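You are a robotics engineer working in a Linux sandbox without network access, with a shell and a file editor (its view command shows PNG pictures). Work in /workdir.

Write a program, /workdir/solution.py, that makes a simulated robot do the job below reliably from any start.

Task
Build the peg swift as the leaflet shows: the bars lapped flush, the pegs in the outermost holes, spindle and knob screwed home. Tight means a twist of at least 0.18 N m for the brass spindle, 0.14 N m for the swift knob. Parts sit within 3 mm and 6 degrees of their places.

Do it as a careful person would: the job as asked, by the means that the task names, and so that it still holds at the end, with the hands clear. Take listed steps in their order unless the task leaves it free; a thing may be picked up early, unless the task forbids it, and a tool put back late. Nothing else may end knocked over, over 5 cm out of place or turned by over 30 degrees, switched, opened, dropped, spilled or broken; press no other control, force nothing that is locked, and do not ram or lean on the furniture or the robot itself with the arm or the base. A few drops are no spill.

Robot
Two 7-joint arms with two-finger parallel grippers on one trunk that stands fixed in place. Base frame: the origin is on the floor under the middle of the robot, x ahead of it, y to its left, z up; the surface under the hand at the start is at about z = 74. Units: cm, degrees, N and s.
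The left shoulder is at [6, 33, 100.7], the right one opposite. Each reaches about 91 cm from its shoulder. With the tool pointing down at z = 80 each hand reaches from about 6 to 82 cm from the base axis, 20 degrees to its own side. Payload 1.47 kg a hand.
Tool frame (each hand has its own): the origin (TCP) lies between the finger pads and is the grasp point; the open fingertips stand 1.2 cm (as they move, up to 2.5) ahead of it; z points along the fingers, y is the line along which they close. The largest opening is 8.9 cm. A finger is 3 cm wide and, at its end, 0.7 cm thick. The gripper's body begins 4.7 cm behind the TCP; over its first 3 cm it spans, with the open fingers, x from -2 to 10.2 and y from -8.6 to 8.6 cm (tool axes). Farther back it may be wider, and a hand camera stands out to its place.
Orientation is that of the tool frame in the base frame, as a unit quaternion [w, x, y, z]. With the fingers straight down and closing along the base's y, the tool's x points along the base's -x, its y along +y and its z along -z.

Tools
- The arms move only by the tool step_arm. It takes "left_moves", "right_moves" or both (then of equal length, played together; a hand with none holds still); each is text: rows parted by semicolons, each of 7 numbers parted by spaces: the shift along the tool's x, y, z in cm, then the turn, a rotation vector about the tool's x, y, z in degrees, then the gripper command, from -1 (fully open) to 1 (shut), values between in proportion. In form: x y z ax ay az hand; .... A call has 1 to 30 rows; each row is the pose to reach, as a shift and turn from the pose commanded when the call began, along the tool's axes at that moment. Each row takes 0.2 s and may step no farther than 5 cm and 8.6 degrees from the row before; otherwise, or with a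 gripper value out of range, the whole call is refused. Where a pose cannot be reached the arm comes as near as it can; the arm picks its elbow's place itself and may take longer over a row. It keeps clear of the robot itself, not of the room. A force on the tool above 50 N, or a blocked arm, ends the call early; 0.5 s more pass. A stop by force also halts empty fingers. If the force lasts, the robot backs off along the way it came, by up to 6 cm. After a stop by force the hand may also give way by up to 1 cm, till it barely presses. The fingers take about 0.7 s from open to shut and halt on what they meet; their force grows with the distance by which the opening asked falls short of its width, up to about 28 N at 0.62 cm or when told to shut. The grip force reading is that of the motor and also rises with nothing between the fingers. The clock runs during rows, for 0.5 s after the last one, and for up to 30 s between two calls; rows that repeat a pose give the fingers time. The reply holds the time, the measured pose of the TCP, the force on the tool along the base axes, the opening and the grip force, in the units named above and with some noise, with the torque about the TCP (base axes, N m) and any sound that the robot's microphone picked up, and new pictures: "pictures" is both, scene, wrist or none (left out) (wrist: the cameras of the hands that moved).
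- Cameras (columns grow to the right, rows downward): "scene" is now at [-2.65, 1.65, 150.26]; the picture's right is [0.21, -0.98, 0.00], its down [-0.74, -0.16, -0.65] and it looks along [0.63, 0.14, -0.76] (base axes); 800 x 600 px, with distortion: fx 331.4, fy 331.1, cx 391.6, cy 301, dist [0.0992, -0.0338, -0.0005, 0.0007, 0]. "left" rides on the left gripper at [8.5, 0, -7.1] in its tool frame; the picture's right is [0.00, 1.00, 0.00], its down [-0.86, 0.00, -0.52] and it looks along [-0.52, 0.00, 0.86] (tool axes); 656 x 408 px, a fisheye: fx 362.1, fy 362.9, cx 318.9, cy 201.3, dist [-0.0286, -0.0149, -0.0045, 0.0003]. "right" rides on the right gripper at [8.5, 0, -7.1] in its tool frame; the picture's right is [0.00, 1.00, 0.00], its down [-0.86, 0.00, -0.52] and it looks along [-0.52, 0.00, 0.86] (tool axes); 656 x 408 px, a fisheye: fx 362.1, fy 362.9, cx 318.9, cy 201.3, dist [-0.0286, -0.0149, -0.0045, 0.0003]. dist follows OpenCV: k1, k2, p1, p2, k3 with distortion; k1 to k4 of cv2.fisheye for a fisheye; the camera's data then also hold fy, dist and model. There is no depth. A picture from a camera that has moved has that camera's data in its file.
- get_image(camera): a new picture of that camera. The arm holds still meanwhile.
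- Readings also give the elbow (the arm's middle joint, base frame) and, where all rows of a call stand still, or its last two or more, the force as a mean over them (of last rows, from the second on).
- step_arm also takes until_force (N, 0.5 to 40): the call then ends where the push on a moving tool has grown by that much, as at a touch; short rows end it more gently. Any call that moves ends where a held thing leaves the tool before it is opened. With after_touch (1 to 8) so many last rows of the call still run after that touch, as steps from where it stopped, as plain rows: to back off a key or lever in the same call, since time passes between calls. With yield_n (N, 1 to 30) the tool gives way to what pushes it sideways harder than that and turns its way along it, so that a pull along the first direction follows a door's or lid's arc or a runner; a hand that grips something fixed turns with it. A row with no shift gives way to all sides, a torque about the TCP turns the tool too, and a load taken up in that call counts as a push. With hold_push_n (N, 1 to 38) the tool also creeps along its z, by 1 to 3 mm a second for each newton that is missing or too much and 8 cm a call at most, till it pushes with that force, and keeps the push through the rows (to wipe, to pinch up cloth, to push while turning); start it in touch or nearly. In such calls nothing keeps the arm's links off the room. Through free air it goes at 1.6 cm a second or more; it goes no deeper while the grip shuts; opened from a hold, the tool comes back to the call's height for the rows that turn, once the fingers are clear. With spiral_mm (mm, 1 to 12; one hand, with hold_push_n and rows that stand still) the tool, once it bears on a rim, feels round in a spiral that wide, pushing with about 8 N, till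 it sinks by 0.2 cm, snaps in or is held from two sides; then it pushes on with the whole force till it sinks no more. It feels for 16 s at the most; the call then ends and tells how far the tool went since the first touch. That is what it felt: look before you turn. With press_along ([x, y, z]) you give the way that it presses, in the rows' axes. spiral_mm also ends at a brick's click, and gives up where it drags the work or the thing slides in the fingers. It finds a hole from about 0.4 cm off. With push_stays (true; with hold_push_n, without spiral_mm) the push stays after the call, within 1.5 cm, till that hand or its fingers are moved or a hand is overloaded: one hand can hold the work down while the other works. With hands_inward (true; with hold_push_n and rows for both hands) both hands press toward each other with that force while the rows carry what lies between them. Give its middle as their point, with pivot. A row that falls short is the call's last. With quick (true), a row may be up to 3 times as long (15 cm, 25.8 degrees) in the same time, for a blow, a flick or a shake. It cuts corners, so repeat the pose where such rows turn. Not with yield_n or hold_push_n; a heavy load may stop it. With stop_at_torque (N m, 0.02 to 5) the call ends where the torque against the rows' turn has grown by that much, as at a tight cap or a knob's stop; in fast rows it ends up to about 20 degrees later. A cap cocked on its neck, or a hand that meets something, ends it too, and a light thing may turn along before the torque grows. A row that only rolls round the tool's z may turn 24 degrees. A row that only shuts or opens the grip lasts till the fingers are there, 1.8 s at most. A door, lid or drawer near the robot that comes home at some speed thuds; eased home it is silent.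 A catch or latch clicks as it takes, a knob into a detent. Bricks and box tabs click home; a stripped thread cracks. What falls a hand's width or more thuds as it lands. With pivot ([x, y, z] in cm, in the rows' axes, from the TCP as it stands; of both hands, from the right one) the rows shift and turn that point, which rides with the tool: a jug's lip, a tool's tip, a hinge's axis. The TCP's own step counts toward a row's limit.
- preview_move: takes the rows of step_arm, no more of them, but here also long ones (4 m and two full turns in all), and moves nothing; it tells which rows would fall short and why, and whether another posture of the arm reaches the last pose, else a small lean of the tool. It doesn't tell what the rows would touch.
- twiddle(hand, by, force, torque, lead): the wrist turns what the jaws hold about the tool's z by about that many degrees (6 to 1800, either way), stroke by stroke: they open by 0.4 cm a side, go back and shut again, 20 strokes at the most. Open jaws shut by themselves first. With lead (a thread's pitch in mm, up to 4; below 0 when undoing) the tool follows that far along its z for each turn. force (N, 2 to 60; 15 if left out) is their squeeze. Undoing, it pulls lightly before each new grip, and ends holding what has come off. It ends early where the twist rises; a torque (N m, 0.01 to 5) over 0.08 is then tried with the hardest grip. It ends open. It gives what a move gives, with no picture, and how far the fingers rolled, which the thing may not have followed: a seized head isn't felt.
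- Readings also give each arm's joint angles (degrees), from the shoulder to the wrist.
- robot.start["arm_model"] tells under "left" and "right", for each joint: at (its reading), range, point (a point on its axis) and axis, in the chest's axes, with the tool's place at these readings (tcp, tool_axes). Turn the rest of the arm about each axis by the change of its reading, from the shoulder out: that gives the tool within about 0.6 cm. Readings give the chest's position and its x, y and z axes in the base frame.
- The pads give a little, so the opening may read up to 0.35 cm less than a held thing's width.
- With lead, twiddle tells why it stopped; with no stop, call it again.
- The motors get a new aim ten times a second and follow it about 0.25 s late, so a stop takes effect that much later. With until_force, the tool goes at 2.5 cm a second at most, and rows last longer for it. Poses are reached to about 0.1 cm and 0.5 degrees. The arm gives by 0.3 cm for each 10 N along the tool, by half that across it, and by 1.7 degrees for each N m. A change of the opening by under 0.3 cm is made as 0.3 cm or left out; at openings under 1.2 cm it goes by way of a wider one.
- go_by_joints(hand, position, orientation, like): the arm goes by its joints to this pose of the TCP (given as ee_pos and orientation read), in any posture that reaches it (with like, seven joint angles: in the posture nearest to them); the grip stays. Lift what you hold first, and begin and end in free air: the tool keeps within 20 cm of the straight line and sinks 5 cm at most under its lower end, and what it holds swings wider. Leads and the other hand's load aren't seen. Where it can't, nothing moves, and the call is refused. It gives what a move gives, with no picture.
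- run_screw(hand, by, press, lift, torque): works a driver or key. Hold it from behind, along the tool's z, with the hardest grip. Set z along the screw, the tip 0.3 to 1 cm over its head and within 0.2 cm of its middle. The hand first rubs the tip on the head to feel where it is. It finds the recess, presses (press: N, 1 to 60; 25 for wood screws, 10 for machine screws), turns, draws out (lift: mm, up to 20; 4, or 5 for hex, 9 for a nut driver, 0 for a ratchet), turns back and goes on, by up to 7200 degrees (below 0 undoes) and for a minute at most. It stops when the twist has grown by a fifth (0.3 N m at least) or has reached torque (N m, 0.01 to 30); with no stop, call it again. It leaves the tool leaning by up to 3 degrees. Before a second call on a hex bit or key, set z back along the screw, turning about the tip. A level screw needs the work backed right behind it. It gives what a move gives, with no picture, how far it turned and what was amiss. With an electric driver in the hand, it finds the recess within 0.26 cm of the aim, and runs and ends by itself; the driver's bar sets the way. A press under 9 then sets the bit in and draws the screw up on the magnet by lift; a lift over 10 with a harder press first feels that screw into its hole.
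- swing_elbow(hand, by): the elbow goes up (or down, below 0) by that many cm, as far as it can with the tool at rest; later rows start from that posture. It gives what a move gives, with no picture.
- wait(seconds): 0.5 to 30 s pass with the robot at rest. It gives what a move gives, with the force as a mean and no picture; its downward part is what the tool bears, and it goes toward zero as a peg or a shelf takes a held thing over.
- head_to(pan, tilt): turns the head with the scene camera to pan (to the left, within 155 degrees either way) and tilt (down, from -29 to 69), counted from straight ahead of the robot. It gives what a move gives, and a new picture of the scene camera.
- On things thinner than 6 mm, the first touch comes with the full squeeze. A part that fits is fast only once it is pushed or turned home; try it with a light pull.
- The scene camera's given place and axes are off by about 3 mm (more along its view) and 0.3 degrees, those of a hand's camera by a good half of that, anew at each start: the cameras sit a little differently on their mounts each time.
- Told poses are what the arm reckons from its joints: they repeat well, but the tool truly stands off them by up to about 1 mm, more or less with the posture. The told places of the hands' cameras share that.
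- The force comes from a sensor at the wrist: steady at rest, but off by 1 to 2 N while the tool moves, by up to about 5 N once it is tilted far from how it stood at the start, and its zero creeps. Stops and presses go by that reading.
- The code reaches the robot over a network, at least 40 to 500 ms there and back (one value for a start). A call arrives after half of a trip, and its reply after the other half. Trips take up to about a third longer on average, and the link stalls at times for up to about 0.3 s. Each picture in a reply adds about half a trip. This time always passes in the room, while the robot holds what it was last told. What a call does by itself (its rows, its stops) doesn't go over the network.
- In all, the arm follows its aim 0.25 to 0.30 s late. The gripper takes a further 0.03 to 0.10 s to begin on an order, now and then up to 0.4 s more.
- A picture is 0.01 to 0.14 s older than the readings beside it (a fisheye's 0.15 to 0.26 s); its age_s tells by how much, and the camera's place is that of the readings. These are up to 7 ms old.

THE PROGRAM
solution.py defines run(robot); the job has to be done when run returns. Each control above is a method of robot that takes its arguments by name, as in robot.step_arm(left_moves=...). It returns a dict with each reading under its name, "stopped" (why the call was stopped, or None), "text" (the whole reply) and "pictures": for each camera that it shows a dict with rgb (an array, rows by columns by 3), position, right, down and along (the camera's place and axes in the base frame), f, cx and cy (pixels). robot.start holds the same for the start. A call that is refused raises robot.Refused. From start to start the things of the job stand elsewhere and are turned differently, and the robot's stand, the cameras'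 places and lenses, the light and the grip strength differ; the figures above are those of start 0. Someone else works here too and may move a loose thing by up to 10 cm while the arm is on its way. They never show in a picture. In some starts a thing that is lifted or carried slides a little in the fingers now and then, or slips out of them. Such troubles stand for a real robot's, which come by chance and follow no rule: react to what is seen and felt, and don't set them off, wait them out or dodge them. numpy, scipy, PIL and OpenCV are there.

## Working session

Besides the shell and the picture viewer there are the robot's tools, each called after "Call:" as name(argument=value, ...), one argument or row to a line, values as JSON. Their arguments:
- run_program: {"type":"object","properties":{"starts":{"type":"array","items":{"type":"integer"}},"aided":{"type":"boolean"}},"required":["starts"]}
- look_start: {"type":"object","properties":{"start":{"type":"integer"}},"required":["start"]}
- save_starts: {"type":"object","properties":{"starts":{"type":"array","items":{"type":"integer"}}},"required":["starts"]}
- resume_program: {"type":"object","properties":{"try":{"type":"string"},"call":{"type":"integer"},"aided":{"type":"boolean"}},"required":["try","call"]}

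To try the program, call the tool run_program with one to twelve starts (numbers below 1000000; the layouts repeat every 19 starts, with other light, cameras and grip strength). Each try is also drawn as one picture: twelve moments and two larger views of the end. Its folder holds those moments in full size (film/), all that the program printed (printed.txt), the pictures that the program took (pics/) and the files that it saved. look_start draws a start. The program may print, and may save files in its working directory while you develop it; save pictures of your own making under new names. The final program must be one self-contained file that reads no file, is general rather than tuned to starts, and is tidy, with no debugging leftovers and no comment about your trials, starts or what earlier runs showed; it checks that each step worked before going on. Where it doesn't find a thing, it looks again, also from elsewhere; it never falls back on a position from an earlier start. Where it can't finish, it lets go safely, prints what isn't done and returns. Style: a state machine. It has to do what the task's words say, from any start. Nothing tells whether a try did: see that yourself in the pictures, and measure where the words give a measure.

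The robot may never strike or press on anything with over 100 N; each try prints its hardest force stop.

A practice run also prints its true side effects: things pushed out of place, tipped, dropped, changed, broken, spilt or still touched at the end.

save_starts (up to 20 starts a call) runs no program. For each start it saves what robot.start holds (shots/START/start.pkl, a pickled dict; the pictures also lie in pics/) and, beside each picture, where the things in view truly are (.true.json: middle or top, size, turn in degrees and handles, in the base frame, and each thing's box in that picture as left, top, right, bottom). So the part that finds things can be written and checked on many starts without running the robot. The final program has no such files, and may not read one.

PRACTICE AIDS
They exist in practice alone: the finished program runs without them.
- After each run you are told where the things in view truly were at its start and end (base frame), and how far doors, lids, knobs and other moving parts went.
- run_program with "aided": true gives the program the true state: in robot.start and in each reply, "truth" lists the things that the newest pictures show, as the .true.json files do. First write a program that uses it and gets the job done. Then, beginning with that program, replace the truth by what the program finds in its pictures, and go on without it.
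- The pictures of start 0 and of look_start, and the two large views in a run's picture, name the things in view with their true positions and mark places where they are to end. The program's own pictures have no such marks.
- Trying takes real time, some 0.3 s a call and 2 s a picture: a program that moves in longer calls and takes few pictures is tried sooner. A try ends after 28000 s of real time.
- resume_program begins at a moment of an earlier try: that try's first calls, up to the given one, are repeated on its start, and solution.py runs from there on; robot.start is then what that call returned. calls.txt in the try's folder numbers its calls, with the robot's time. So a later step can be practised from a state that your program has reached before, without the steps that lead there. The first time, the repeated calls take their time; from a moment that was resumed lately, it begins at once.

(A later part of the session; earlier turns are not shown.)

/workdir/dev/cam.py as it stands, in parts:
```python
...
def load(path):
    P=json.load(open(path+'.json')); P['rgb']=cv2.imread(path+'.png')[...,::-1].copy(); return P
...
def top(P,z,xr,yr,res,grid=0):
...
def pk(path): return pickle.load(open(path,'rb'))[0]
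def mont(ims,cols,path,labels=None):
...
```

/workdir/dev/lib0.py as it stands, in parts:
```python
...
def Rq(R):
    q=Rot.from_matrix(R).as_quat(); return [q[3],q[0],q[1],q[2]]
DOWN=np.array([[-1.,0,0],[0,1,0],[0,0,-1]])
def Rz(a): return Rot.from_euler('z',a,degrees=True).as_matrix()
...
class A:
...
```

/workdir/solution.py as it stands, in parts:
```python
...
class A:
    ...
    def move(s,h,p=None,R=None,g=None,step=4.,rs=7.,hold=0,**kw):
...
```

View /tmp/a.png

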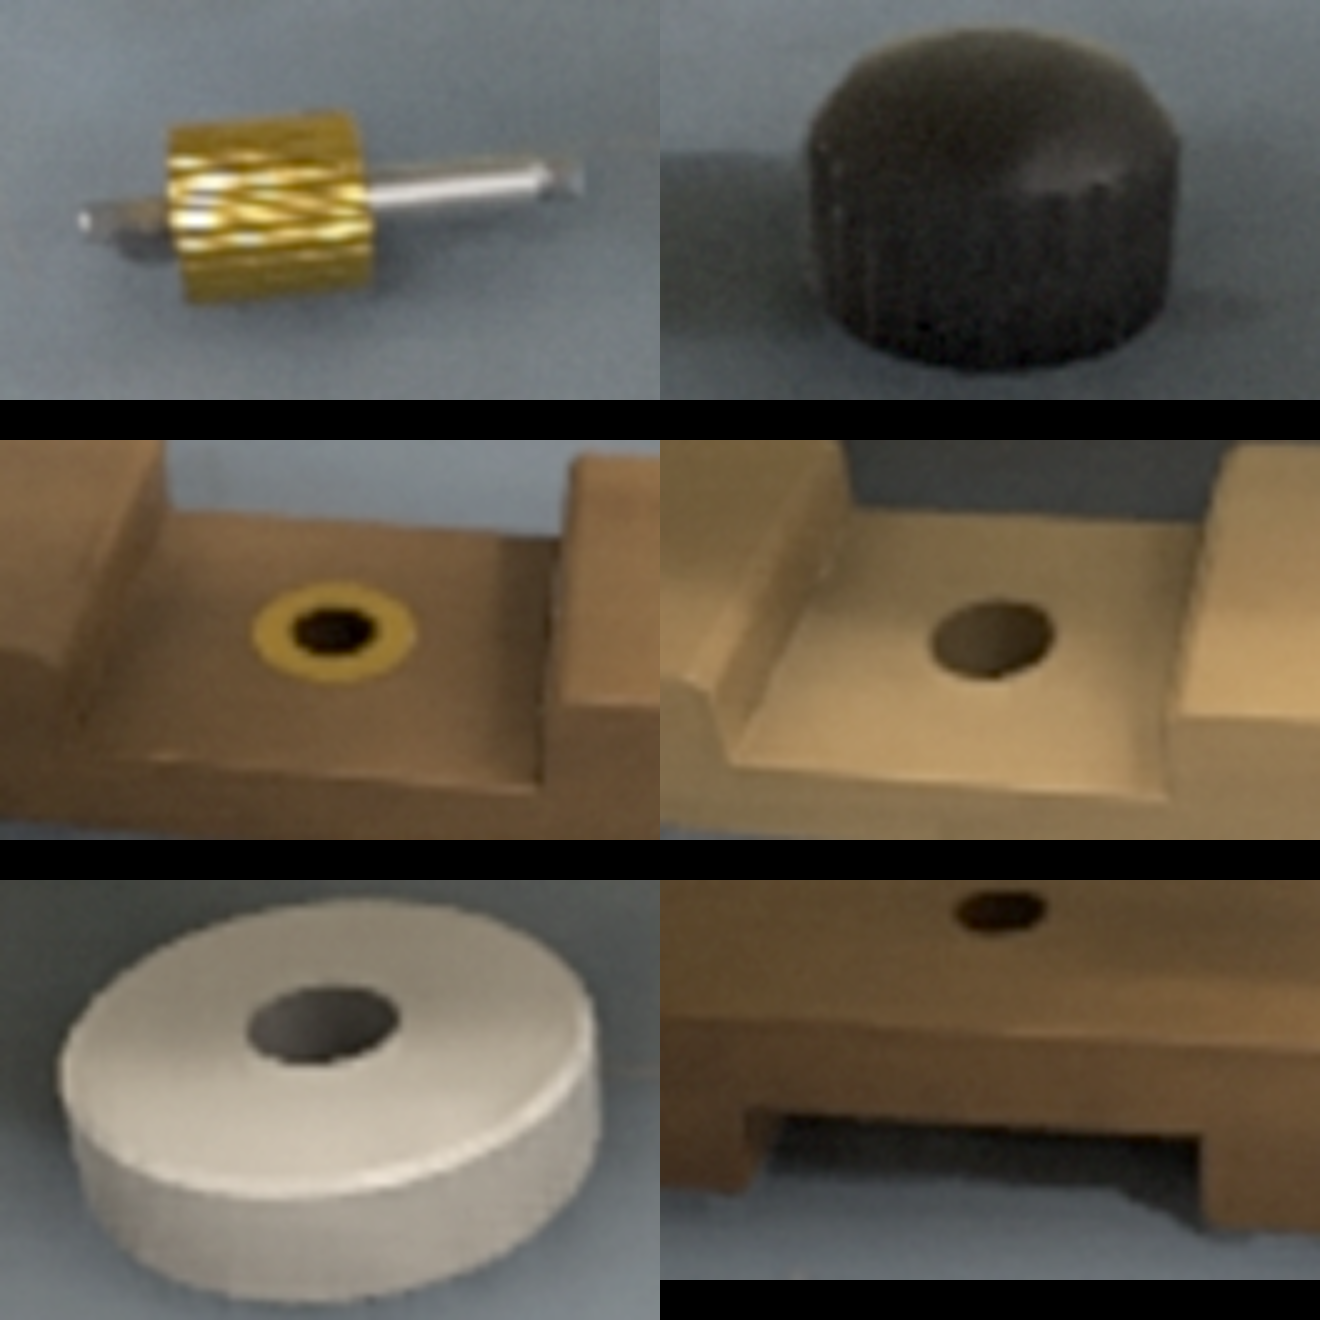

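```bash
cd /workdir; mkdir -p dev/src; python3 -c "
import pickle,numpy as np
for i in range(19):
    d=pickle.load(open(f'shots/{i}/start.pkl','rb'))
    P=d['pictures']
    print(i,d['left_ee_pos'],d['right_ee_pos'],d['left_orientation'],[round(x) for x in d['left_joint angles']],[round(x) for x in d['right_joint angles']],d['chest position'][2],d['head pan, tilt'],P['scene']['position'],P['scene']['f'],P['left']['f'],P['left']['rgb'].shape[:2])
"; cat runs/005_start0/calls.txt | head -5; ls -l --time-style=full-iso runs/005_start0 | head -30 | awk '{print $7,$9}' | sort | sed -n '2p;$p'
```

```text
0 [42.16, 19.12, 103.37] [42.47, -18.49, 107.91] [0.0, 0.0, 1.0, 0.0] [39, -18, -15, 124, -5, 74, -154] [82, -28, -47, 115, -20, 85, -140] 100.7 [12.3, 49.7] [ -2.65   1.65 150.26] 331.4 362.1 (408, 656)
1 [40.24, 22.94, 104.89] [42.25, -18.71, 104.37] [0.0, -0.002, 1.0, -0.001] [37, -25, -16, 127, -7, 78, -157] [83, -29, -49, 121, -22, 80, -138] 100.7 [2.8, 49.1] [ -2.42   0.38 150.34] 336.9 362.1 (408, 656)
2 [38.19, 8.65, 109.1] [49.38, -25.24, 101.62] [-0.001, 0.0, 1.0, 0.0] [38, -14, -1, 112, 0, 83, -143] [105, -47, -70, 113, -43, 88, -135] 100.69 [11.3, 39.2] [ -1.81   1.67 151.75] 309.3 362.1 (408, 656)
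3 [46.25, 1.03, 101.05] [44.65, -45.97, 99.31] [0.0, 0.0, 1.0, 0.0] [25, 7, 15, 101, -2, 72, -140] [-73, -20, 49, 126, 16, 69, 148] 100.7 [-5.6, 50.5] [ -2.58  -0.75 150.14] 310.1 362.1 (408, 656)
4 [45.42, 8.92, 100.56] [46.09, -29.0, 104.35] [0.0, 0.001, 1.0, 0.0] [28, -3, 3, 114, 0, 69, -149] [65, -25, -49, 119, -19, 78, -158] 100.71 [6.4, 42.9] [ -1.96   0.94 151.2 ] 352.3 362.1 (408, 656)
5 [49.28, 1.92, 101.31] [40.02, -36.18, 104.13] [0.001, -0.001, 1.0, 0.001] [14, 12, 24, 96, -5, 73, -141] [-59, -38, 40, 129, 24, 83, 151] 100.69 [0.5, 50.1] [-2.510e+00  7.000e-02  1.502e+02] 365.4 362.1 (408, 656)
6 [37.84, 10.34, 107.1] [44.88, -29.89, 102.11] [0.001, 0.001, 1.0, 0.0] [44, -17, -7, 117, -2, 80, -143] [67, -30, -51, 124, -24, 77, -154] 100.7 [7.3, 50.9] [ -2.64   0.96 150.09] 386.1 362.1 (408, 656)
7 [38.15, 8.87, 106.49] [56.58, -28.09, 98.48] [0.0, 0.0, 1.0, 0.0] [50, -15, -11, 116, -3, 79, -140] [115, -39, -90, 104, -40, 80, -146] 100.69 [3.7, 43.6] [ -1.97   0.53 151.11] 333.8 362.1 (408, 656)
8 [51.42, 10.21, 102.23] [38.67, -25.45, 105.13] [0.0, 0.0, 1.0, 0.0] [4, 6, 24, 101, -3, 73, -151] [74, -43, -43, 128, -28, 87, -139] 100.7 [10.4, 51.1] [ -2.73   1.36 150.07] 307.3 362.1 (408, 656)
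9 [42.26, 18.88, 101.0] [44.45, -67.42, 104.2] [0.0, 0.001, 1.0, 0.0] [38, -18, -15, 127, -5, 70, -154] [-14, 8, -30, 96, 4, 77, 135] 100.71 [14.7, 42.4] [ -2.14   2.11 151.27] 317.4 362.1 (408, 656)
10 [41.43, 20.59, 108.5] [42.93, -17.25, 103.29] [0.0, 0.0, 1.0, 0.0] [38, -21, -15, 118, -5, 83, -156] [82, -25, -50, 121, -19, 77, -140] 100.7 [7.6, 48.7] [ -2.45   1.03 150.38] 371.7 362.1 (408, 656)
11 [38.68, 5.85, 107.22] [45.65, -33.26, 102.41] [0.0, 0.001, 1.0, -0.002] [37, -11, 3, 111, 1, 80, -141] [67, -32, -55, 123, -26, 78, -157] 100.7 [2.1, 47.6] [ -2.29   0.29 150.55] 364.1 362.1 (408, 656)
12 [43.71, 15.15, 98.76] [34.36, -61.26, 106.1] [0.0, 0.0, 1.0, 0.0] [40, -11, -13, 125, -3, 66, -152] [-54, -15, 8, 117, 2, 78, 133] 100.71 [9.5, 50.4] [ -2.64   1.27 150.16] 398.1 362.1 (408, 656)
13 [44.25, 13.6, 105.97] [36.72, -28.15, 108.98] [0.0, 0.0, 1.0, 0.0] [55, -11, -25, 112, -5, 78, -149] [72, -48, -39, 124, -28, 96, -139] 100.72 [7.5, 49.9] [ -2.56   1.   150.22] 397.7 362.1 (408, 656)
14 [49.74, 9.64, 101.16] [39.95, -23.34, 106.33] [0.001, 0.0, 1.0, 0.0] [13, 4, 16, 105, -1, 71, -151] [76, -38, -44, 123, -25, 86, -139] 100.7 [4.6, 49.7] [ -2.49   0.62 150.25] 349.0 362.1 (408, 656)
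15 [43.57, 15.59, 102.57] [33.07, -62.51, 108.33] [0.0, 0.001, 1.0, 0.0] [40, -13, -14, 120, -3, 72, -152] [-56, -15, 7, 114, 2, 82, 131] 100.7 [17.2, 53.8] [ -3.2    2.18 149.71] 326.9 362.1 (408, 656)
16 [51.38, 9.49, 103.11] [41.28, -21.0, 104.68] [0.0, 0.0, 1.0, 0.0] [5, 7, 23, 99, -3, 75, -151] [80, -34, -47, 123, -24, 82, -138] 100.7 [4.9, 48.9] [ -2.43   0.68 150.36] 322.3 362.1 (408, 656)
17 [44.46, 12.84, 104.96] [54.06, -34.49, 101.83] [0.0, 0.0, 1.0, 0.0] [58, -10, -28, 113, -5, 76, -148] [-100, -27, 84, 106, 28, 78, 157] 100.7 [8.1, 50.5] [ -2.62   1.07 150.15] 313.9 362.1 (408, 656)
18 [44.21, 13.71, 106.5] [37.21, -27.49, 106.81] [0.0, 0.0, 1.0, 0.0] [55, -11, -25, 112, -5, 79, -149] [71, -47, -40, 127, -28, 92, -140] 100.7 [7.8, 51.9] [ -2.75   1.02 149.96] 348.1 362.1 (408, 656)
1 2.6 s step_arm
2 4.8 s step_arm
3 5.8 s step_arm
4 5.9 s get_image
5 8.1 s step_arm
00:00:00.000000000 calls.txt
21:13:48.275123145 film
```

```bash
cd /workdir; cat > dev/src/10_geom.py <<'EOF'

# ---------------------------------------------------------------- geometry

UP = np.array([0.0, 0.0, 1.0])
TOOL_DOWN = np.diag([-1.0, 1.0, -1.0])


def turn(axis, degrees):
    """Rotation matrix about a unit axis."""
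    x, y, z = axis
    cross = np.array([[0, -z, y], [z, 0, -x], [-y, x, 0]])
    angle = math.radians(degrees)
    return np.eye(3) + math.sin(angle) * cross + (1 - math.cos(angle)) * cross @ cross


def rotvec(matrix):
    return Rotation.from_matrix(matrix).as_rotvec(degrees=True)


def from_rotvec(vector):
    return Rotation.from_rotvec(vector, degrees=True).as_matrix()


def tool_axes(yaw, tilt=0.0):
    """Tool frame whose camera looks toward the heading yaw; a tilt swings the fingers that way."""
    return turn(UP, yaw) @ turn((0, 1, 0), -tilt) @ TOOL_DOWN


def heading(degrees):
    return np.array([math.cos(math.radians(degrees)), math.sin(math.radians(degrees)), 0.0])


def bearing(vector):
    return math.degrees(math.atan2(vector[1], vector[0]))


def wrap(angle, period=360.0):
    return (angle + period / 2) % period - period / 2


def unit(vector):
    return vector / np.linalg.norm(vector, axis=-1, keepdims=True)


def at_height(point, z):
    return np.array([point[0], point[1], z], float)


def flat_distance(a, b):
    return math.hypot(a[0] - b[0], a[1] - b[1])


class Chain:
    """Kinematics of one arm, from the robot's own arm model."""

    def __init__(self, model, chest, chest_axes):
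        frame = np.array(chest_axes, float).T
        self.rest = np.array(model["at"], float)
        self.limits = np.array(model["range"], float)
        self.points = np.array(model["point"], float) @ frame.T + chest
        self.axes = unit(np.array(model["axis"], float) @ frame.T)
        self.tcp = frame @ np.array(model["tcp"], float) + chest
        self.tool = frame @ np.array(model["tool_axes"], float).T
        self.shoulder = self.points[0]

    def forward(self, joints):
        """TCP, tool frame, and a point on each joint's axis with that axis."""
        spin, shift = np.eye(3), np.zeros(3)
        points, axes = np.empty((7, 3)), np.empty((7, 3))
        for i in range(7):
            points[i] = spin @ self.points[i] + shift
            axes[i] = spin @ self.axes[i]
            spin = spin @ turn(self.axes[i], joints[i] - self.rest[i])
            shift = points[i] - spin @ self.points[i]
        return spin @ self.tcp + shift, spin @ self.tool, points, axes

    def solve(self, position, frame, seed, rounds=25):
        """The joints nearest to the seed that reach a pose, or None."""
        joints = np.array(seed, float)
        for _ in range(rounds):
            tcp, tool, points, axes = self.forward(joints)
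            miss = np.r_[position - tcp, 10 * np.cross(tool.T, frame.T).sum(0)]
            if np.abs(miss).max() < 0.05:
                return joints
            jacobian = np.vstack([np.cross(axes, tcp - points).T, 20 * axes.T])
            step = np.degrees(jacobian.T @ np.linalg.solve(jacobian @ jacobian.T + 0.3 * np.eye(6), miss))
            joints += step * min(1.0, 20 / np.abs(step).max())
        return None
EOF
cat > dev/src/00_head.py <<'EOF'
import math

import cv2
import numpy as np
from scipy import ndimage, optimize
from scipy.spatial.transform import Rotation
EOF
cat > dev/devlog.py <<'EOF'

# ---- development only
import pickle as _pk
class Logged:
    def __init__(s,robot):
        s._r=robot; s.start=robot.start; s.Refused=robot.Refused; s.log=[]; s.n=0
    def __getattr__(s,name):
        f=getattr(s._r,name)
        def call(**kw):
            try: o=f(**kw)
            except s.Refused as e:
                s.log.append((name,kw,{'refused':str(e)})); raise
            s.n+=1
            s.log.append((name,kw,{k:v for k,v in o.items() if k!='pictures'}))
            return o
        return call
    def dump(s):
        _pk.dump(({k:v for k,v in s.start.items() if k!='pictures'},s.log),open('log.pkl','wb'))
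EOF
cat dev/lib0.py dev/devlog.py > solution.py; cat >> solution.py <<'EOF'
def run(robot):
    robot=Logged(robot)
    a=A(robot)
    for h,sg in (('left',1),('right',-1)):
        q=a.st[h+'_joint angles']
        yaw=90 if q[6]*sg<0 else -90
        try:
            o=robot.go_by_joints(hand=h,position=[26,56*sg,100],orientation=Rq(Rz(sg*130)@DOWN),like=[-50,-40,0,145,0,70,-100] if sg>0 else [-50,-40,0,145,0,70,-100])
            print(h,o[h+'_joint angles'],o[h+'_ee_pos'],o['clock'],o['stopped'])
        except robot.Refused as e: print(e)
    o=robot.head_to(pan=8,tilt=48)
    pickle.dump((o['pictures']['scene'],None),open('s1.pkl','wb'))
    robot.dump()
EOF
```

```text
(no output)
```

Call:
run_program(
  starts=[0,1,2,3,4,5,6,7,8,9],
)

```text
start 0: the program ran to its end; ended at 7 s after 3 calls; force stops 0; side effects: none; picture: runs/006_start0/film.png
truly, at the start (base frame, cm): 
truly, at the end (base frame, cm): 
left [-46.9, -34.3, -1.8, 142.2, -1.0, 71.9, -97.9] [25.94, 56.01, 100.05] 2.5 None
right [-47.1, -34.3, -1.6, 142.3, -1.1, 71.9, -98.1] [25.94, -56.02, 100.0] 5.8 None

start 1: the program ran to its end; ended at 7 s after 3 calls; force stops 0; side effects: none; picture: runs/006_start1/film.png
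truly, at the start (base frame, cm): 
truly, at the end (base frame, cm): 
left [-47.0, -34.1, -1.8, 142.1, -1.0, 72.1, -98.1] [25.92, 56.01, 99.99] 2.5 None
right [-46.9, -34.2, -1.8, 142.2, -1.0, 71.9, -98.1] [25.99, -56.04, 99.96] 5.9 None

start 2: the program ran to its end; ended at 8 s after 3 calls; force stops 0; side effects: none; picture: runs/006_start2/film.png
truly, at the start (base frame, cm): 
truly, at the end (base frame, cm): 
left [-46.9, -34.2, -1.9, 142.2, -0.9, 72.1, -98.2] [25.94, 55.99, 100.01] 2.7 None
right [-47.0, -34.2, -1.7, 142.3, -0.9, 71.8, -98.2] [26.0, -56.04, 99.99] 6.7 None

start 3: the program ran to its end; ended at 10 s after 3 calls; force stops 0; side effects: none; picture: runs/006_start3/film.png
truly, at the start (base frame, cm): 
truly, at the end (base frame, cm): 
left [-47.0, -34.0, -1.5, 142.0, -0.9, 72.1, -97.8] [26.07, 55.96, 99.99] 3.0 None
right [-46.1, -34.3, -2.3, 142.1, -1.4, 72.1, -97.5] [25.98, -55.98, 100.02] 8.5 None

start 4: the program ran to its end; ended at 6 s after 3 calls; force stops 0; side effects: none; picture: runs/006_start4/film.png
truly, at the start (base frame, cm): 
truly, at the end (base frame, cm): 
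left [-47.1, -33.8, -1.7, 142.0, -0.9, 72.2, -98.2] [25.96, 56.06, 99.95] 2.3 None
right [-47.0, -34.0, -1.6, 142.1, -1.0, 72.0, -97.8] [25.97, -56.02, 99.97] 5.3 None

start 5: the program ran to its end; ended at 10 s after 3 calls; force stops 0; side effects: none; picture: runs/006_start5/film.png
truly, at the start (base frame, cm): 
truly, at the end (base frame, cm): 
left [-46.9, -34.2, -1.6, 142.1, -1.0, 71.9, -98.1] [26.07, 55.97, 100.04] 2.8 None
right [-46.4, -34.2, -2.2, 142.2, -1.2, 71.9, -97.8] [26.0, -56.05, 100.02] 8.5 None

start 6: the program ran to its end; ended at 7 s after 3 calls; force stops 0; side effects: none; picture: runs/006_start6/film.png
truly, at the start (base frame, cm): 
truly, at the end (base frame, cm): 
left [-47.3, -34.2, -1.6, 142.2, -0.7, 71.9, -98.0] [25.96, 56.03, 99.97] 2.6 None
right [-47.1, -33.9, -1.5, 142.0, -1.0, 72.1, -98.1] [26.0, -56.01, 99.98] 5.6 None

start 7: the program ran to its end; ended at 8 s after 3 calls; force stops 0; side effects: none; picture: runs/006_start7/film.png
truly, at the start (base frame, cm): 
truly, at the end (base frame, cm): 
left [-46.8, -34.2, -1.7, 142.2, -1.2, 71.9, -97.9] [25.98, 55.99, 99.97] 2.8 None
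right [-46.9, -34.0, -1.7, 142.1, -1.0, 71.9, -97.9] [26.03, -56.02, 99.95] 6.8 None

start 8: the program ran to its end; ended at 7 s after 3 calls; force stops 0; side effects: none; picture: runs/006_start8/film.png
truly, at the start (base frame, cm): 
truly, at the end (base frame, cm): 
left [-44.6, -34.4, -3.9, 142.3, -1.9, 71.9, -97.2] [25.93, 56.03, 99.99] 1.9 None
right [-47.0, -33.9, -1.9, 142.1, -0.8, 72.0, -98.1] [26.02, -56.04, 99.95] 5.2 None

start 9: the program ran to its end; ended at 10 s after 3 calls; force stops 0; side effects: none; picture: runs/006_start9/film.png
truly, at the start (base frame, cm): 
truly, at the end (base frame, cm): 
left [-46.9, -34.1, -1.9, 142.2, -0.9, 72.0, -98.3] [25.95, 56.01, 99.95] 2.6 None
right [-46.8, -34.0, -1.9, 142.0, -1.0, 72.1, -98.1] [26.02, -56.01, 99.99] 8.1 None
```

Call:
run_program(
  starts=[10,11,12,13,14,15,16,17,18],
)

```text
start 10: the program ran to its end; ended at 8 s after 3 calls; force stops 0; side effects: none; picture: runs/007_start10/film.png
truly, at the start (base frame, cm): 
truly, at the end (base frame, cm): 
left [-46.8, -34.3, -1.9, 142.3, -1.0, 71.9, -97.9] [25.97, 56.02, 100.02] 2.7 None
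right [-46.9, -34.0, -1.8, 142.0, -0.8, 72.1, -98.0] [26.01, -56.0, 99.99] 6.4 None

start 11: the program ran to its end; ended at 7 s after 3 calls; force stops 0; side effects: none; picture: runs/007_start11/film.png
truly, at the start (base frame, cm): 
truly, at the end (base frame, cm): 
left [-47.0, -34.2, -1.7, 142.2, -1.0, 71.8, -98.1] [25.96, 56.08, 99.97] 2.5 None
right [-47.0, -33.9, -1.6, 142.0, -0.8, 72.2, -98.2] [25.99, -55.95, 99.95] 5.5 None

start 12: the program ran to its end; ended at 10 s after 3 calls; force stops 0; side effects: none; picture: runs/007_start12/film.png
truly, at the start (base frame, cm): 
truly, at the end (base frame, cm): 
left [-47.0, -34.4, -1.8, 142.3, -0.9, 72.0, -98.0] [25.9, 56.02, 100.03] 2.7 None
right [-47.1, -34.3, -1.4, 142.2, -1.0, 72.0, -97.9] [26.02, -55.96, 100.02] 8.3 None

start 13: the program ran to its end; ended at 8 s after 3 calls; force stops 0; side effects: none; picture: runs/007_start13/film.png
truly, at the start (base frame, cm): 
truly, at the end (base frame, cm): 
left [-46.9, -34.1, -1.6, 142.2, -1.1, 72.0, -97.8] [25.99, 55.98, 99.97] 3.0 None
right [-47.0, -34.0, -1.8, 142.1, -0.8, 72.0, -98.3] [26.01, -56.04, 99.97] 6.5 None

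start 14: the program ran to its end; ended at 7 s after 3 calls; force stops 0; side effects: none; picture: runs/007_start14/film.png
truly, at the start (base frame, cm): 
truly, at the end (base frame, cm): 
left [-47.0, -34.3, -1.6, 142.3, -1.0, 71.8, -98.0] [25.93, 56.01, 99.97] 2.1 None
right [-47.1, -34.2, -1.7, 142.2, -0.9, 72.0, -98.2] [25.94, -56.03, 99.97] 5.3 None

start 15: the program ran to its end; ended at 10 s after 3 calls; force stops 0; side effects: none; picture: runs/007_start15/film.png
truly, at the start (base frame, cm): 
truly, at the end (base frame, cm): 
left [-47.1, -34.0, -1.6, 142.0, -0.9, 72.1, -98.3] [25.94, 56.06, 100.0] 2.6 None
right [-46.8, -34.1, -1.6, 142.1, -1.2, 72.0, -97.6] [26.0, -56.03, 100.02] 8.0 None

start 16: the program ran to its end; ended at 7 s after 3 calls; force stops 0; side effects: none; picture: runs/007_start16/film.png
truly, at the start (base frame, cm): 
truly, at the end (base frame, cm): 
left [-47.0, -34.3, -2.0, 142.3, -0.7, 71.9, -98.2] [25.91, 56.02, 99.99] 1.9 None
right [-46.9, -34.1, -1.7, 142.1, -1.0, 72.2, -98.2] [25.95, -55.98, 99.98] 5.3 None

start 17: the program ran to its end; ended at 10 s after 3 calls; force stops 0; side effects: none; picture: runs/007_start17/film.png
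truly, at the start (base frame, cm): 
truly, at the end (base frame, cm): 
left [-47.1, -34.2, -1.7, 142.2, -0.9, 71.9, -98.4] [25.97, 56.04, 99.99] 2.9 None
right [-45.8, -34.0, -2.8, 141.9, -1.5, 72.2, -97.5] [25.94, -56.04, 100.0] 8.7 None

start 18: the program ran to its end; ended at 7 s after 3 calls; force stops 0; side effects: none; picture: runs/007_start18/film.png
truly, at the start (base frame, cm): 
truly, at the end (base frame, cm): 
left [-46.9, -34.2, -1.9, 142.2, -0.8, 72.0, -98.1] [25.97, 55.98, 99.94] 2.9 None
right [-47.1, -34.0, -1.6, 142.0, -0.9, 72.0, -97.9] [26.01, -56.04, 99.97] 6.1 None
```

```bash
cd /workdir; python3 -c "
import sys,glob; sys.path.insert(0,'dev')
from cam import *
ims=[]
for i in range(19):
    P=pk(glob.glob(f'runs/00[67]_start{i}/s1.pkl')[0])
    ims.append(top(P,75,(32,98),(-58,82),.3,20))
mont(ims,3,'/tmp/a.png',['      %d'%i for i in range(19)])
"
```

```text
(no output)
```

View /tmp/a.png

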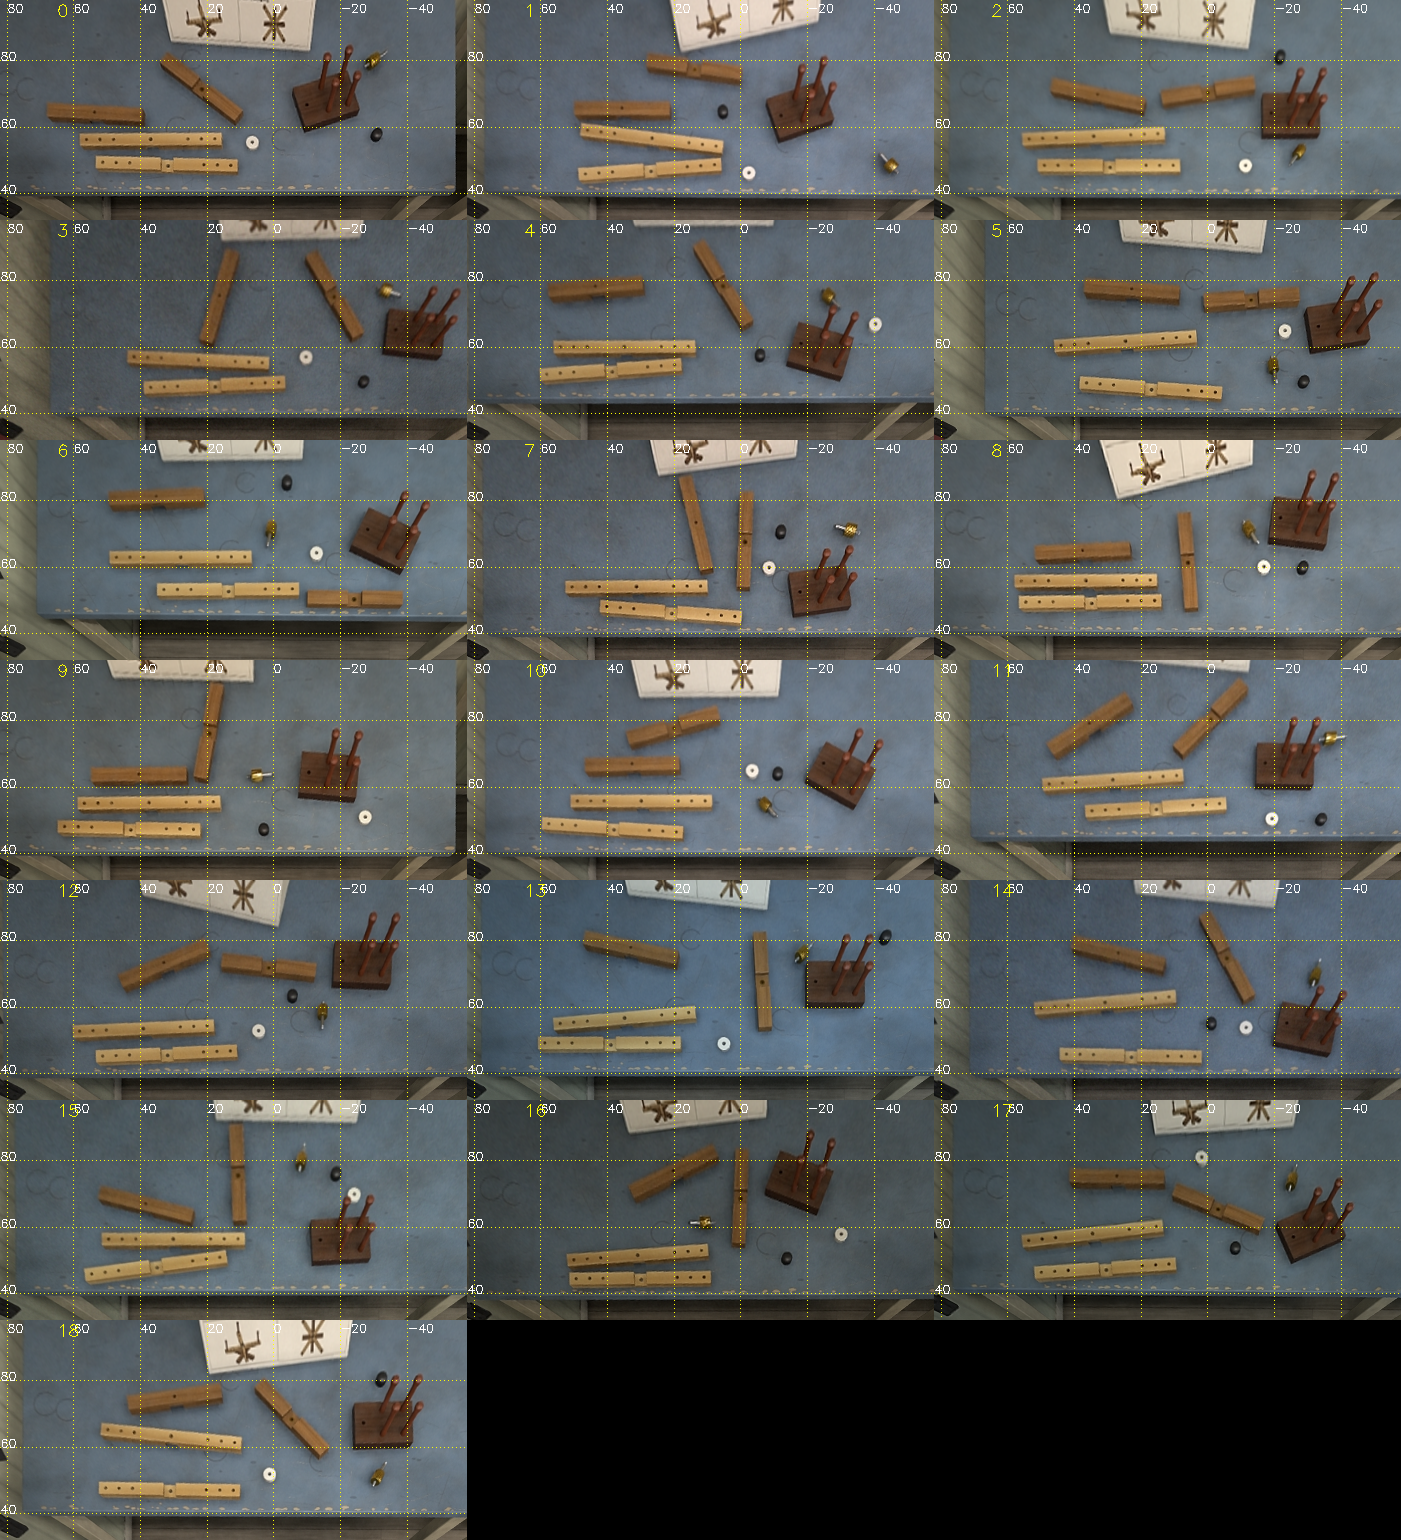

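```bash
cd /workdir; cat > dev/src/20_picture.py <<'EOF'


# ---------------------------------------------------------------- pictures

class Picture:
    """One camera picture with its lens, its place and, for a hand camera, the hand's pose."""

    def __init__(self, data, hand=None):
        self.rgb = cv2.GaussianBlur(np.asarray(data["rgb"], np.float32), (0, 0), 0.6)
        self.fisheye = data.get("model") == "fisheye"
        self.focal = np.array([data["f"], data.get("fy", data["f"])], float)
        self.centre = np.array([data["cx"], data["cy"]], float)
        self.dist = np.array(data.get("dist", np.zeros(5)), float)
        self.told_place = np.array(data["position"], float)
        self.told_axes = np.array([data["right"], data["down"], data["along"]], float).T
        self.tcp, self.tool, self.opening = (hand.tcp, hand.tool, hand.opening) if hand else (None, None, None)
        self.remount(hand.mount if hand else np.zeros(6))

    def remount(self, mount):
        """Corrects the told place and axes by a shift (cm) and a turn (degrees) in the camera's own axes."""
        self.place = self.told_place + self.told_axes @ mount[:3]
        self.axes = self.told_axes @ from_rotvec(mount[3:])

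    def project(self, points):
        local = (np.asarray(points, float) - self.place) @ self.axes
        k = self.dist
        if self.fisheye:
            radius = np.hypot(local[..., 0], local[..., 1]) + 1e-12
            angle = np.minimum(np.arctan2(radius, local[..., 2]), 1.4)
            a2 = angle ** 2
            scale = angle * (1 + a2 * (k[0] + a2 * (k[1] + a2 * (k[2] + a2 * k[3])))) / radius
            return local[..., :2] * scale[..., None] * self.focal + self.centre
        depth = np.maximum(local[..., 2], 1e-3)
        a, b = local[..., 0] / depth, local[..., 1] / depth
        r2 = np.minimum(a * a + b * b, 2.6)
        scale = 1 + r2 * (k[0] + r2 * (k[1] + r2 * k[4]))
        u = a * scale + 2 * k[2] * a * b + k[3] * (r2 + 2 * a * a)
        v = b * scale + k[2] * (r2 + 2 * b * b) + 2 * k[3] * a * b
        return np.stack([u, v], -1) * self.focal + self.centre

    def sample(self, pixels, image=None):
        """Bilinear colours at pixels of any shape."""
        image = self.rgb if image is None else image
        flat = np.asarray(pixels, np.float32).reshape(-1, 2)
        padded = np.zeros((-(-len(flat) // 1024) * 1024, 2), np.float32)
        padded[:len(flat)] = flat
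        values = cv2.remap(image, padded.reshape(-1, 1024, 2), None, cv2.INTER_LINEAR, borderMode=cv2.BORDER_REPLICATE)
        return values.reshape(len(padded), -1)[:len(flat)].reshape(pixels.shape[:-1] + image.shape[2:])

    @functools.cached_property
    def clear(self):
        """1 where the picture shows the room, 0 at its border and on the hand's own fingers."""
        mask = np.zeros(self.rgb.shape[:2], np.float32)
        mask[2:-2, 2:-2] = 1
        if self.tcp is not None:
            for corners in finger_blocks(self.opening):
                outline = cv2.convexHull(self.project(self.tcp + corners @ self.tool.T).astype(np.int32))
                cv2.fillConvexPoly(mask, outline, 0)
            rows, columns = np.indices(mask.shape)
            mask[np.hypot(columns - self.centre[0], rows - self.centre[1]) > 0.97 * self.focal[0]] = 0
        return mask

    def shows(self, pixels):
        return self.sample(pixels, self.clear) > 0.99


def block(xs, ys, zs):
    """All combinations of the given coordinates."""
    return np.array(list(itertools.product(xs, ys, zs)), float)


def fingertip(opening):
    """How far the fingertips stand ahead of the TCP; they swing forward as they shut."""
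    return 2.5 - 1.3 * (opening / 8.9) ** 2.5


def finger_blocks(opening):
    """Corners of the blocks that bound the fingers and their links, in the tool frame."""
    tip, half = fingertip(opening), opening / 2
    blocks = []
    for side in (1, -1):
        blocks.append(block((-1.7, 1.7), (side * (half - 0.1), side * (half + 0.9)), (tip + 0.15, tip - 3.5)))
        blocks.append(block((-1.7, 1.7), (side * (half - 0.1), side * (half + 2.4)), (tip - 3.2, tip - 6.5)))
    return blocks + [block((-2, 2), (-8, 8), (-4.4, -5))]
EOF
cat > dev/src/00_head.py <<'EOF'
import functools
import itertools
import math

import cv2
import numpy as np
from scipy import ndimage, optimize
from scipy.spatial.transform import Rotation
EOF
cat > dev/src/40_hand.py <<'EOF'


# ---------------------------------------------------------------- moving

class Setback(Exception):
    """A step did not work as planned; the state machine looks again and retries."""


def blend(start, end, share, extra_yaw=0.0):
    """A pose between two poses; extra_yaw adds whole turns about the vertical."""
    yaw = wrap(bearing(end[1][:, 1]) - bearing(start[1][:, 1])) + extra_yaw
    rest = rotvec(turn(UP, -yaw) @ end[1] @ start[1].T)
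    return start[0] + share * (end[0] - start[0]), turn(UP, share * yaw) @ from_rotvec(share * rest) @ start[1]


def between(start, end, step, swing, extra_yaw=0.0):
    """Poses from start (left out) to end, at most step cm and swing degrees apart."""
    turned = 8 * np.linalg.norm(rotvec(blend(start, end, 0.125, extra_yaw)[1] @ start[1].T))
    count = math.ceil(max(np.linalg.norm(end[0] - start[0]) / step, turned / swing, 1))
    return [blend(start, end, (i + 1) / count, extra_yaw) for i in range(count)]


class Hand:
    """One arm with its gripper and its camera."""

    def __init__(self, rig, name):
        self.rig, self.name = rig, name
        self.side = 1 if name == "left" else -1
        start = rig.robot.start
        self.chain = Chain(start["arm_model"][name], start["chest position"], start["chest axes"])
        self.mount = np.zeros(6)
        self.grip = OPEN

    def reading(self, what):
        return np.array(self.rig.readings[f"{self.name}_{what}"], float)

    @property
    def tcp(self):
        return self.reading("ee_pos")

    @property
    def tool(self):
        return Rotation.from_quat(np.roll(self.reading("orientation"), -1)).as_matrix()

    @property
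    def pose(self):
        return self.tcp, self.tool

    @property
    def joints(self):
        return self.reading("joint angles")

    @property
    def opening(self):
        return float(self.reading("grip_width"))

    def play(self, poses, **options):
        """Runs through poses, one a row; returns why the robot stopped early, or None."""
        for first in range(0, len(poses), 30):
            tcp, tool = self.pose
            if first:
                tcp, tool = poses[first - 1]
            rows = [[*tool.T @ (p - tcp), *rotvec(tool.T @ r), self.grip] for p, r in poses[first:first + 30]]
            moves = ";".join(" ".join(f"{value:.4f}" for value in row) for row in rows)
            stopped = self.rig.call("step_arm", **{f"{self.name}_moves": moves}, **options)["stopped"]
            if stopped:
                return stopped
        return None

    def glide(self, position, frame=None, step=3.0, **options):
        """A straight move."""
        goal = np.array(position, float), self.tool if frame is None else frame
        return self.play(between(self.pose, goal, step, 7.0), **options)

    def set_grip(self, grip):
        self.grip = grip
        self.play([self.pose])

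    def look(self):
        reply = self.rig.robot.get_image(camera=self.name)
        return Picture(reply["pictures"][self.name], self)


def grip_for(opening):
    return float(np.clip(1 - 2 * opening / 8.9, OPEN, SHUT))


OPEN, SHUT = -1.0, 1.0


class Rig:
    """The robot with its latest readings."""

    def __init__(self, robot):
        self.robot = robot
        self.readings = dict(robot.start)
        self.left, self.right = Hand(self, "left"), Hand(self, "right")

    def call(self, control, **arguments):
        reply = getattr(self.robot, control)(**arguments)
        self.readings.update(reply)
        return reply
EOF
cat > dev/exp1.py <<'EOF'
def Rq(R): return list(np.roll(Rotation.from_matrix(R).as_quat(),1))
def snap(h,name):
    h.play([h.pose])
    P=h.rig.robot.get_image(camera=h.name)['pictures'][h.name]
    _pk.dump((P,dict(tcp=h.tcp,tool=h.tool,opening=h.opening,joints=h.joints)),open(name+'.pkl','wb'))
def park(rig,h):
    rig.call('go_by_joints',hand=h.name,position=[26,56*h.side,100],orientation=Rq(tool_axes(130*h.side)),like=[-50,-40,0,145,0,70,-100])
def go(h,p,yaw,tilt=0,extra=0):
    s=h.play(between(h.pose,(np.array(p,float),tool_axes(yaw,tilt)),4,7,extra))
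    if s: print('STOP',s)
    e=np.linalg.norm(h.tcp-p)
    if e>.3: print('short',p,yaw,tilt,e,h.joints)
EOF
cat dev/src/*.py dev/devlog.py dev/exp1.py > solution.py; cat >> solution.py <<'EOF'
def run(robot):
    robot=Logged(robot); rig=Rig(robot); L,R=rig.left,rig.right
    try:
        park(rig,L); park(rig,R)
        go(L,[52,24,95],90)
        for i,yaw in enumerate((45,135,225,300)):
            go(L,[52,24,86],yaw); snap(L,'cl%d'%i)
        for i,yaw in enumerate((270,180,90)):
            go(L,[52,24,96],yaw); snap(L,'ch%d'%i)
        go(L,[52,24,88],135,-30); snap(L,'ct0')
        for i,(p,yaw) in enumerate((([64,37,86],90),([64,37,90],180),([64,37,86],270),([62,6,86],270),([62,6,88],180),([62,6,86],90),([62,6,86],0))):
            go(L,p,yaw); snap(L,'f%d'%i)
        go(L,[55,-3,90],90)
        for i,w in enumerate((8.9,6,4,3,1.6,0)):
            L.set_grip(grip_for(w)); print(w,L.opening); snap(L,'g%d'%i)
        go(L,[48,-3,78],90)
        s=L.glide([48,-3,74],step=.2,until_force=3); print(s,L.tcp,L.reading('contact_force')); print(rig.readings['text'])
        L.glide([48,-3,78]); 
        for w in (3,4,6,8.9):
            L.set_grip(grip_for(w))
            s=L.glide([48,-3,74],step=.15,until_force=3); print(w,L.opening,s,L.tcp,L.reading('contact_force'))
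            L.glide([48,-3,77.5])
        go(L,[48,10,98],90)
        park(rig,L)
        go(R,[52,-17,97],-130)
        for i,yaw in enumerate((-30,-120,-210,-300)):
            go(R,[58,-20,88],yaw); snap(R,'r%d'%i)
        go(R,[60,-10,96],-200)
        go(R,[66,-10,86],-170,-15); snap(R,'s0')
        go(R,[68,-12,82],-160,-15); snap(R,'s1')
        go(R,[66,-10,86],-90,0); snap(R,'s2')
        go(R,[66,-10,80],-80,10); snap(R,'s3')
        go(R,[60,-10,98],-90,0)
        go(R,[68,-28,96],-90,0); snap(R,'p0')
        go(R,[68,-28,96],-180,-10); snap(R,'p1')
        go(R,[68,-28,96],-270,0); snap(R,'p2')
    finally: robot.dump()
EOF
```

```text
(no output)
```

Call:
run_program(
  starts=[8],
)

```text
start 8: the program ran to its end; ended at 179 s after 120 calls; force stops 0; side effects: none; picture: runs/008_start8/film.png
truly, at the start (base frame, cm): 
truly, at the end (base frame, cm): 
8.9 8.87
6 5.98
4 4.01
3 2.99
1.6 1.6
0 0.0
stopped in row 10 (left hand): the force on the tool changed by as much as was asked; the commanded pose now lies on the row's line, as far along as the tool got [47.99 -3.01 76.4 ] [-0.1  0.4  0.1]
clock: 96.6
left_ee_pos: [47.99, -3.01, 76.4]
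left_orientation: [0.0, -0.707, 0.707, 0.0]
left_contact_force: [-0.1, 0.4, 0.1]
left_moment: [-0.05, -0.01, 0.0]
left_grip_width: 0.0
left_grasp_force: 17.8
left_joint angles: [27.4, 33.1, 14.2, 108.4, -12.0, 40.0, -41.3]
left_elbow: [23.4, 22.5, 122.49]
right_ee_pos: [25.99, -56.02, 100.06]
right_orientation: [-0.001, 0.906, 0.423, -0.001]
right_contact_force: [-0.1, 0.0, -0.2]
right_moment: [0.01, -0.01, -0.01]
right_grip_width: 8.87
right_grasp_force: 0.0
right_joint angles: [-47.0, -33.9, -1.6, 141.9, -1.0, 72.3, -98.1]
right_elbow: [-2.29, -24.31, 127.91]
left joints allow a turn about the tool's z of: [160.0, -260.0]
chest position: [0.01, 0.0, 100.7]
chest axes: [[1.0, 0.0, 0.0], [0.0, 1.0, 0.0], [0.0, 0.0, 1.0]]
head pan, tilt: [10.4, 51.1]
stopped in row 10 (left hand): the force on the tool changed by as much as was asked; the commanded pose now lies on the row's line, as far along as the tool got
3 2.99 stopped in row 13 (left hand): the force on the tool changed by as much as was asked; the commanded pose now lies on the row's line, as far along as the tool got [48.01 -3.   76.45] [ 0.1  0.2 -0.3]
4 4.01 stopped in row 10 (left hand): the force on the tool changed by as much as was asked; the commanded pose now lies on the row's line, as far along as the tool got [48.03 -3.03 76.37] [ 0.  -0.1  0. ]
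6 5.98 stopped in row 12 (left hand): the force on the tool changed by as much as was asked; the commanded pose now lies on the row's line, as far along as the tool got [47.99 -3.03 76.08] [ 0.2 -0.1  0.5]
8.9 8.87 stopped in row 18 (left hand): the force on the tool changed by as much as was asked; the commanded pose now lies on the row's line, as far along as the tool got [47.97 -2.99 75.19] [ 0.2 -0.2  0.2]
```

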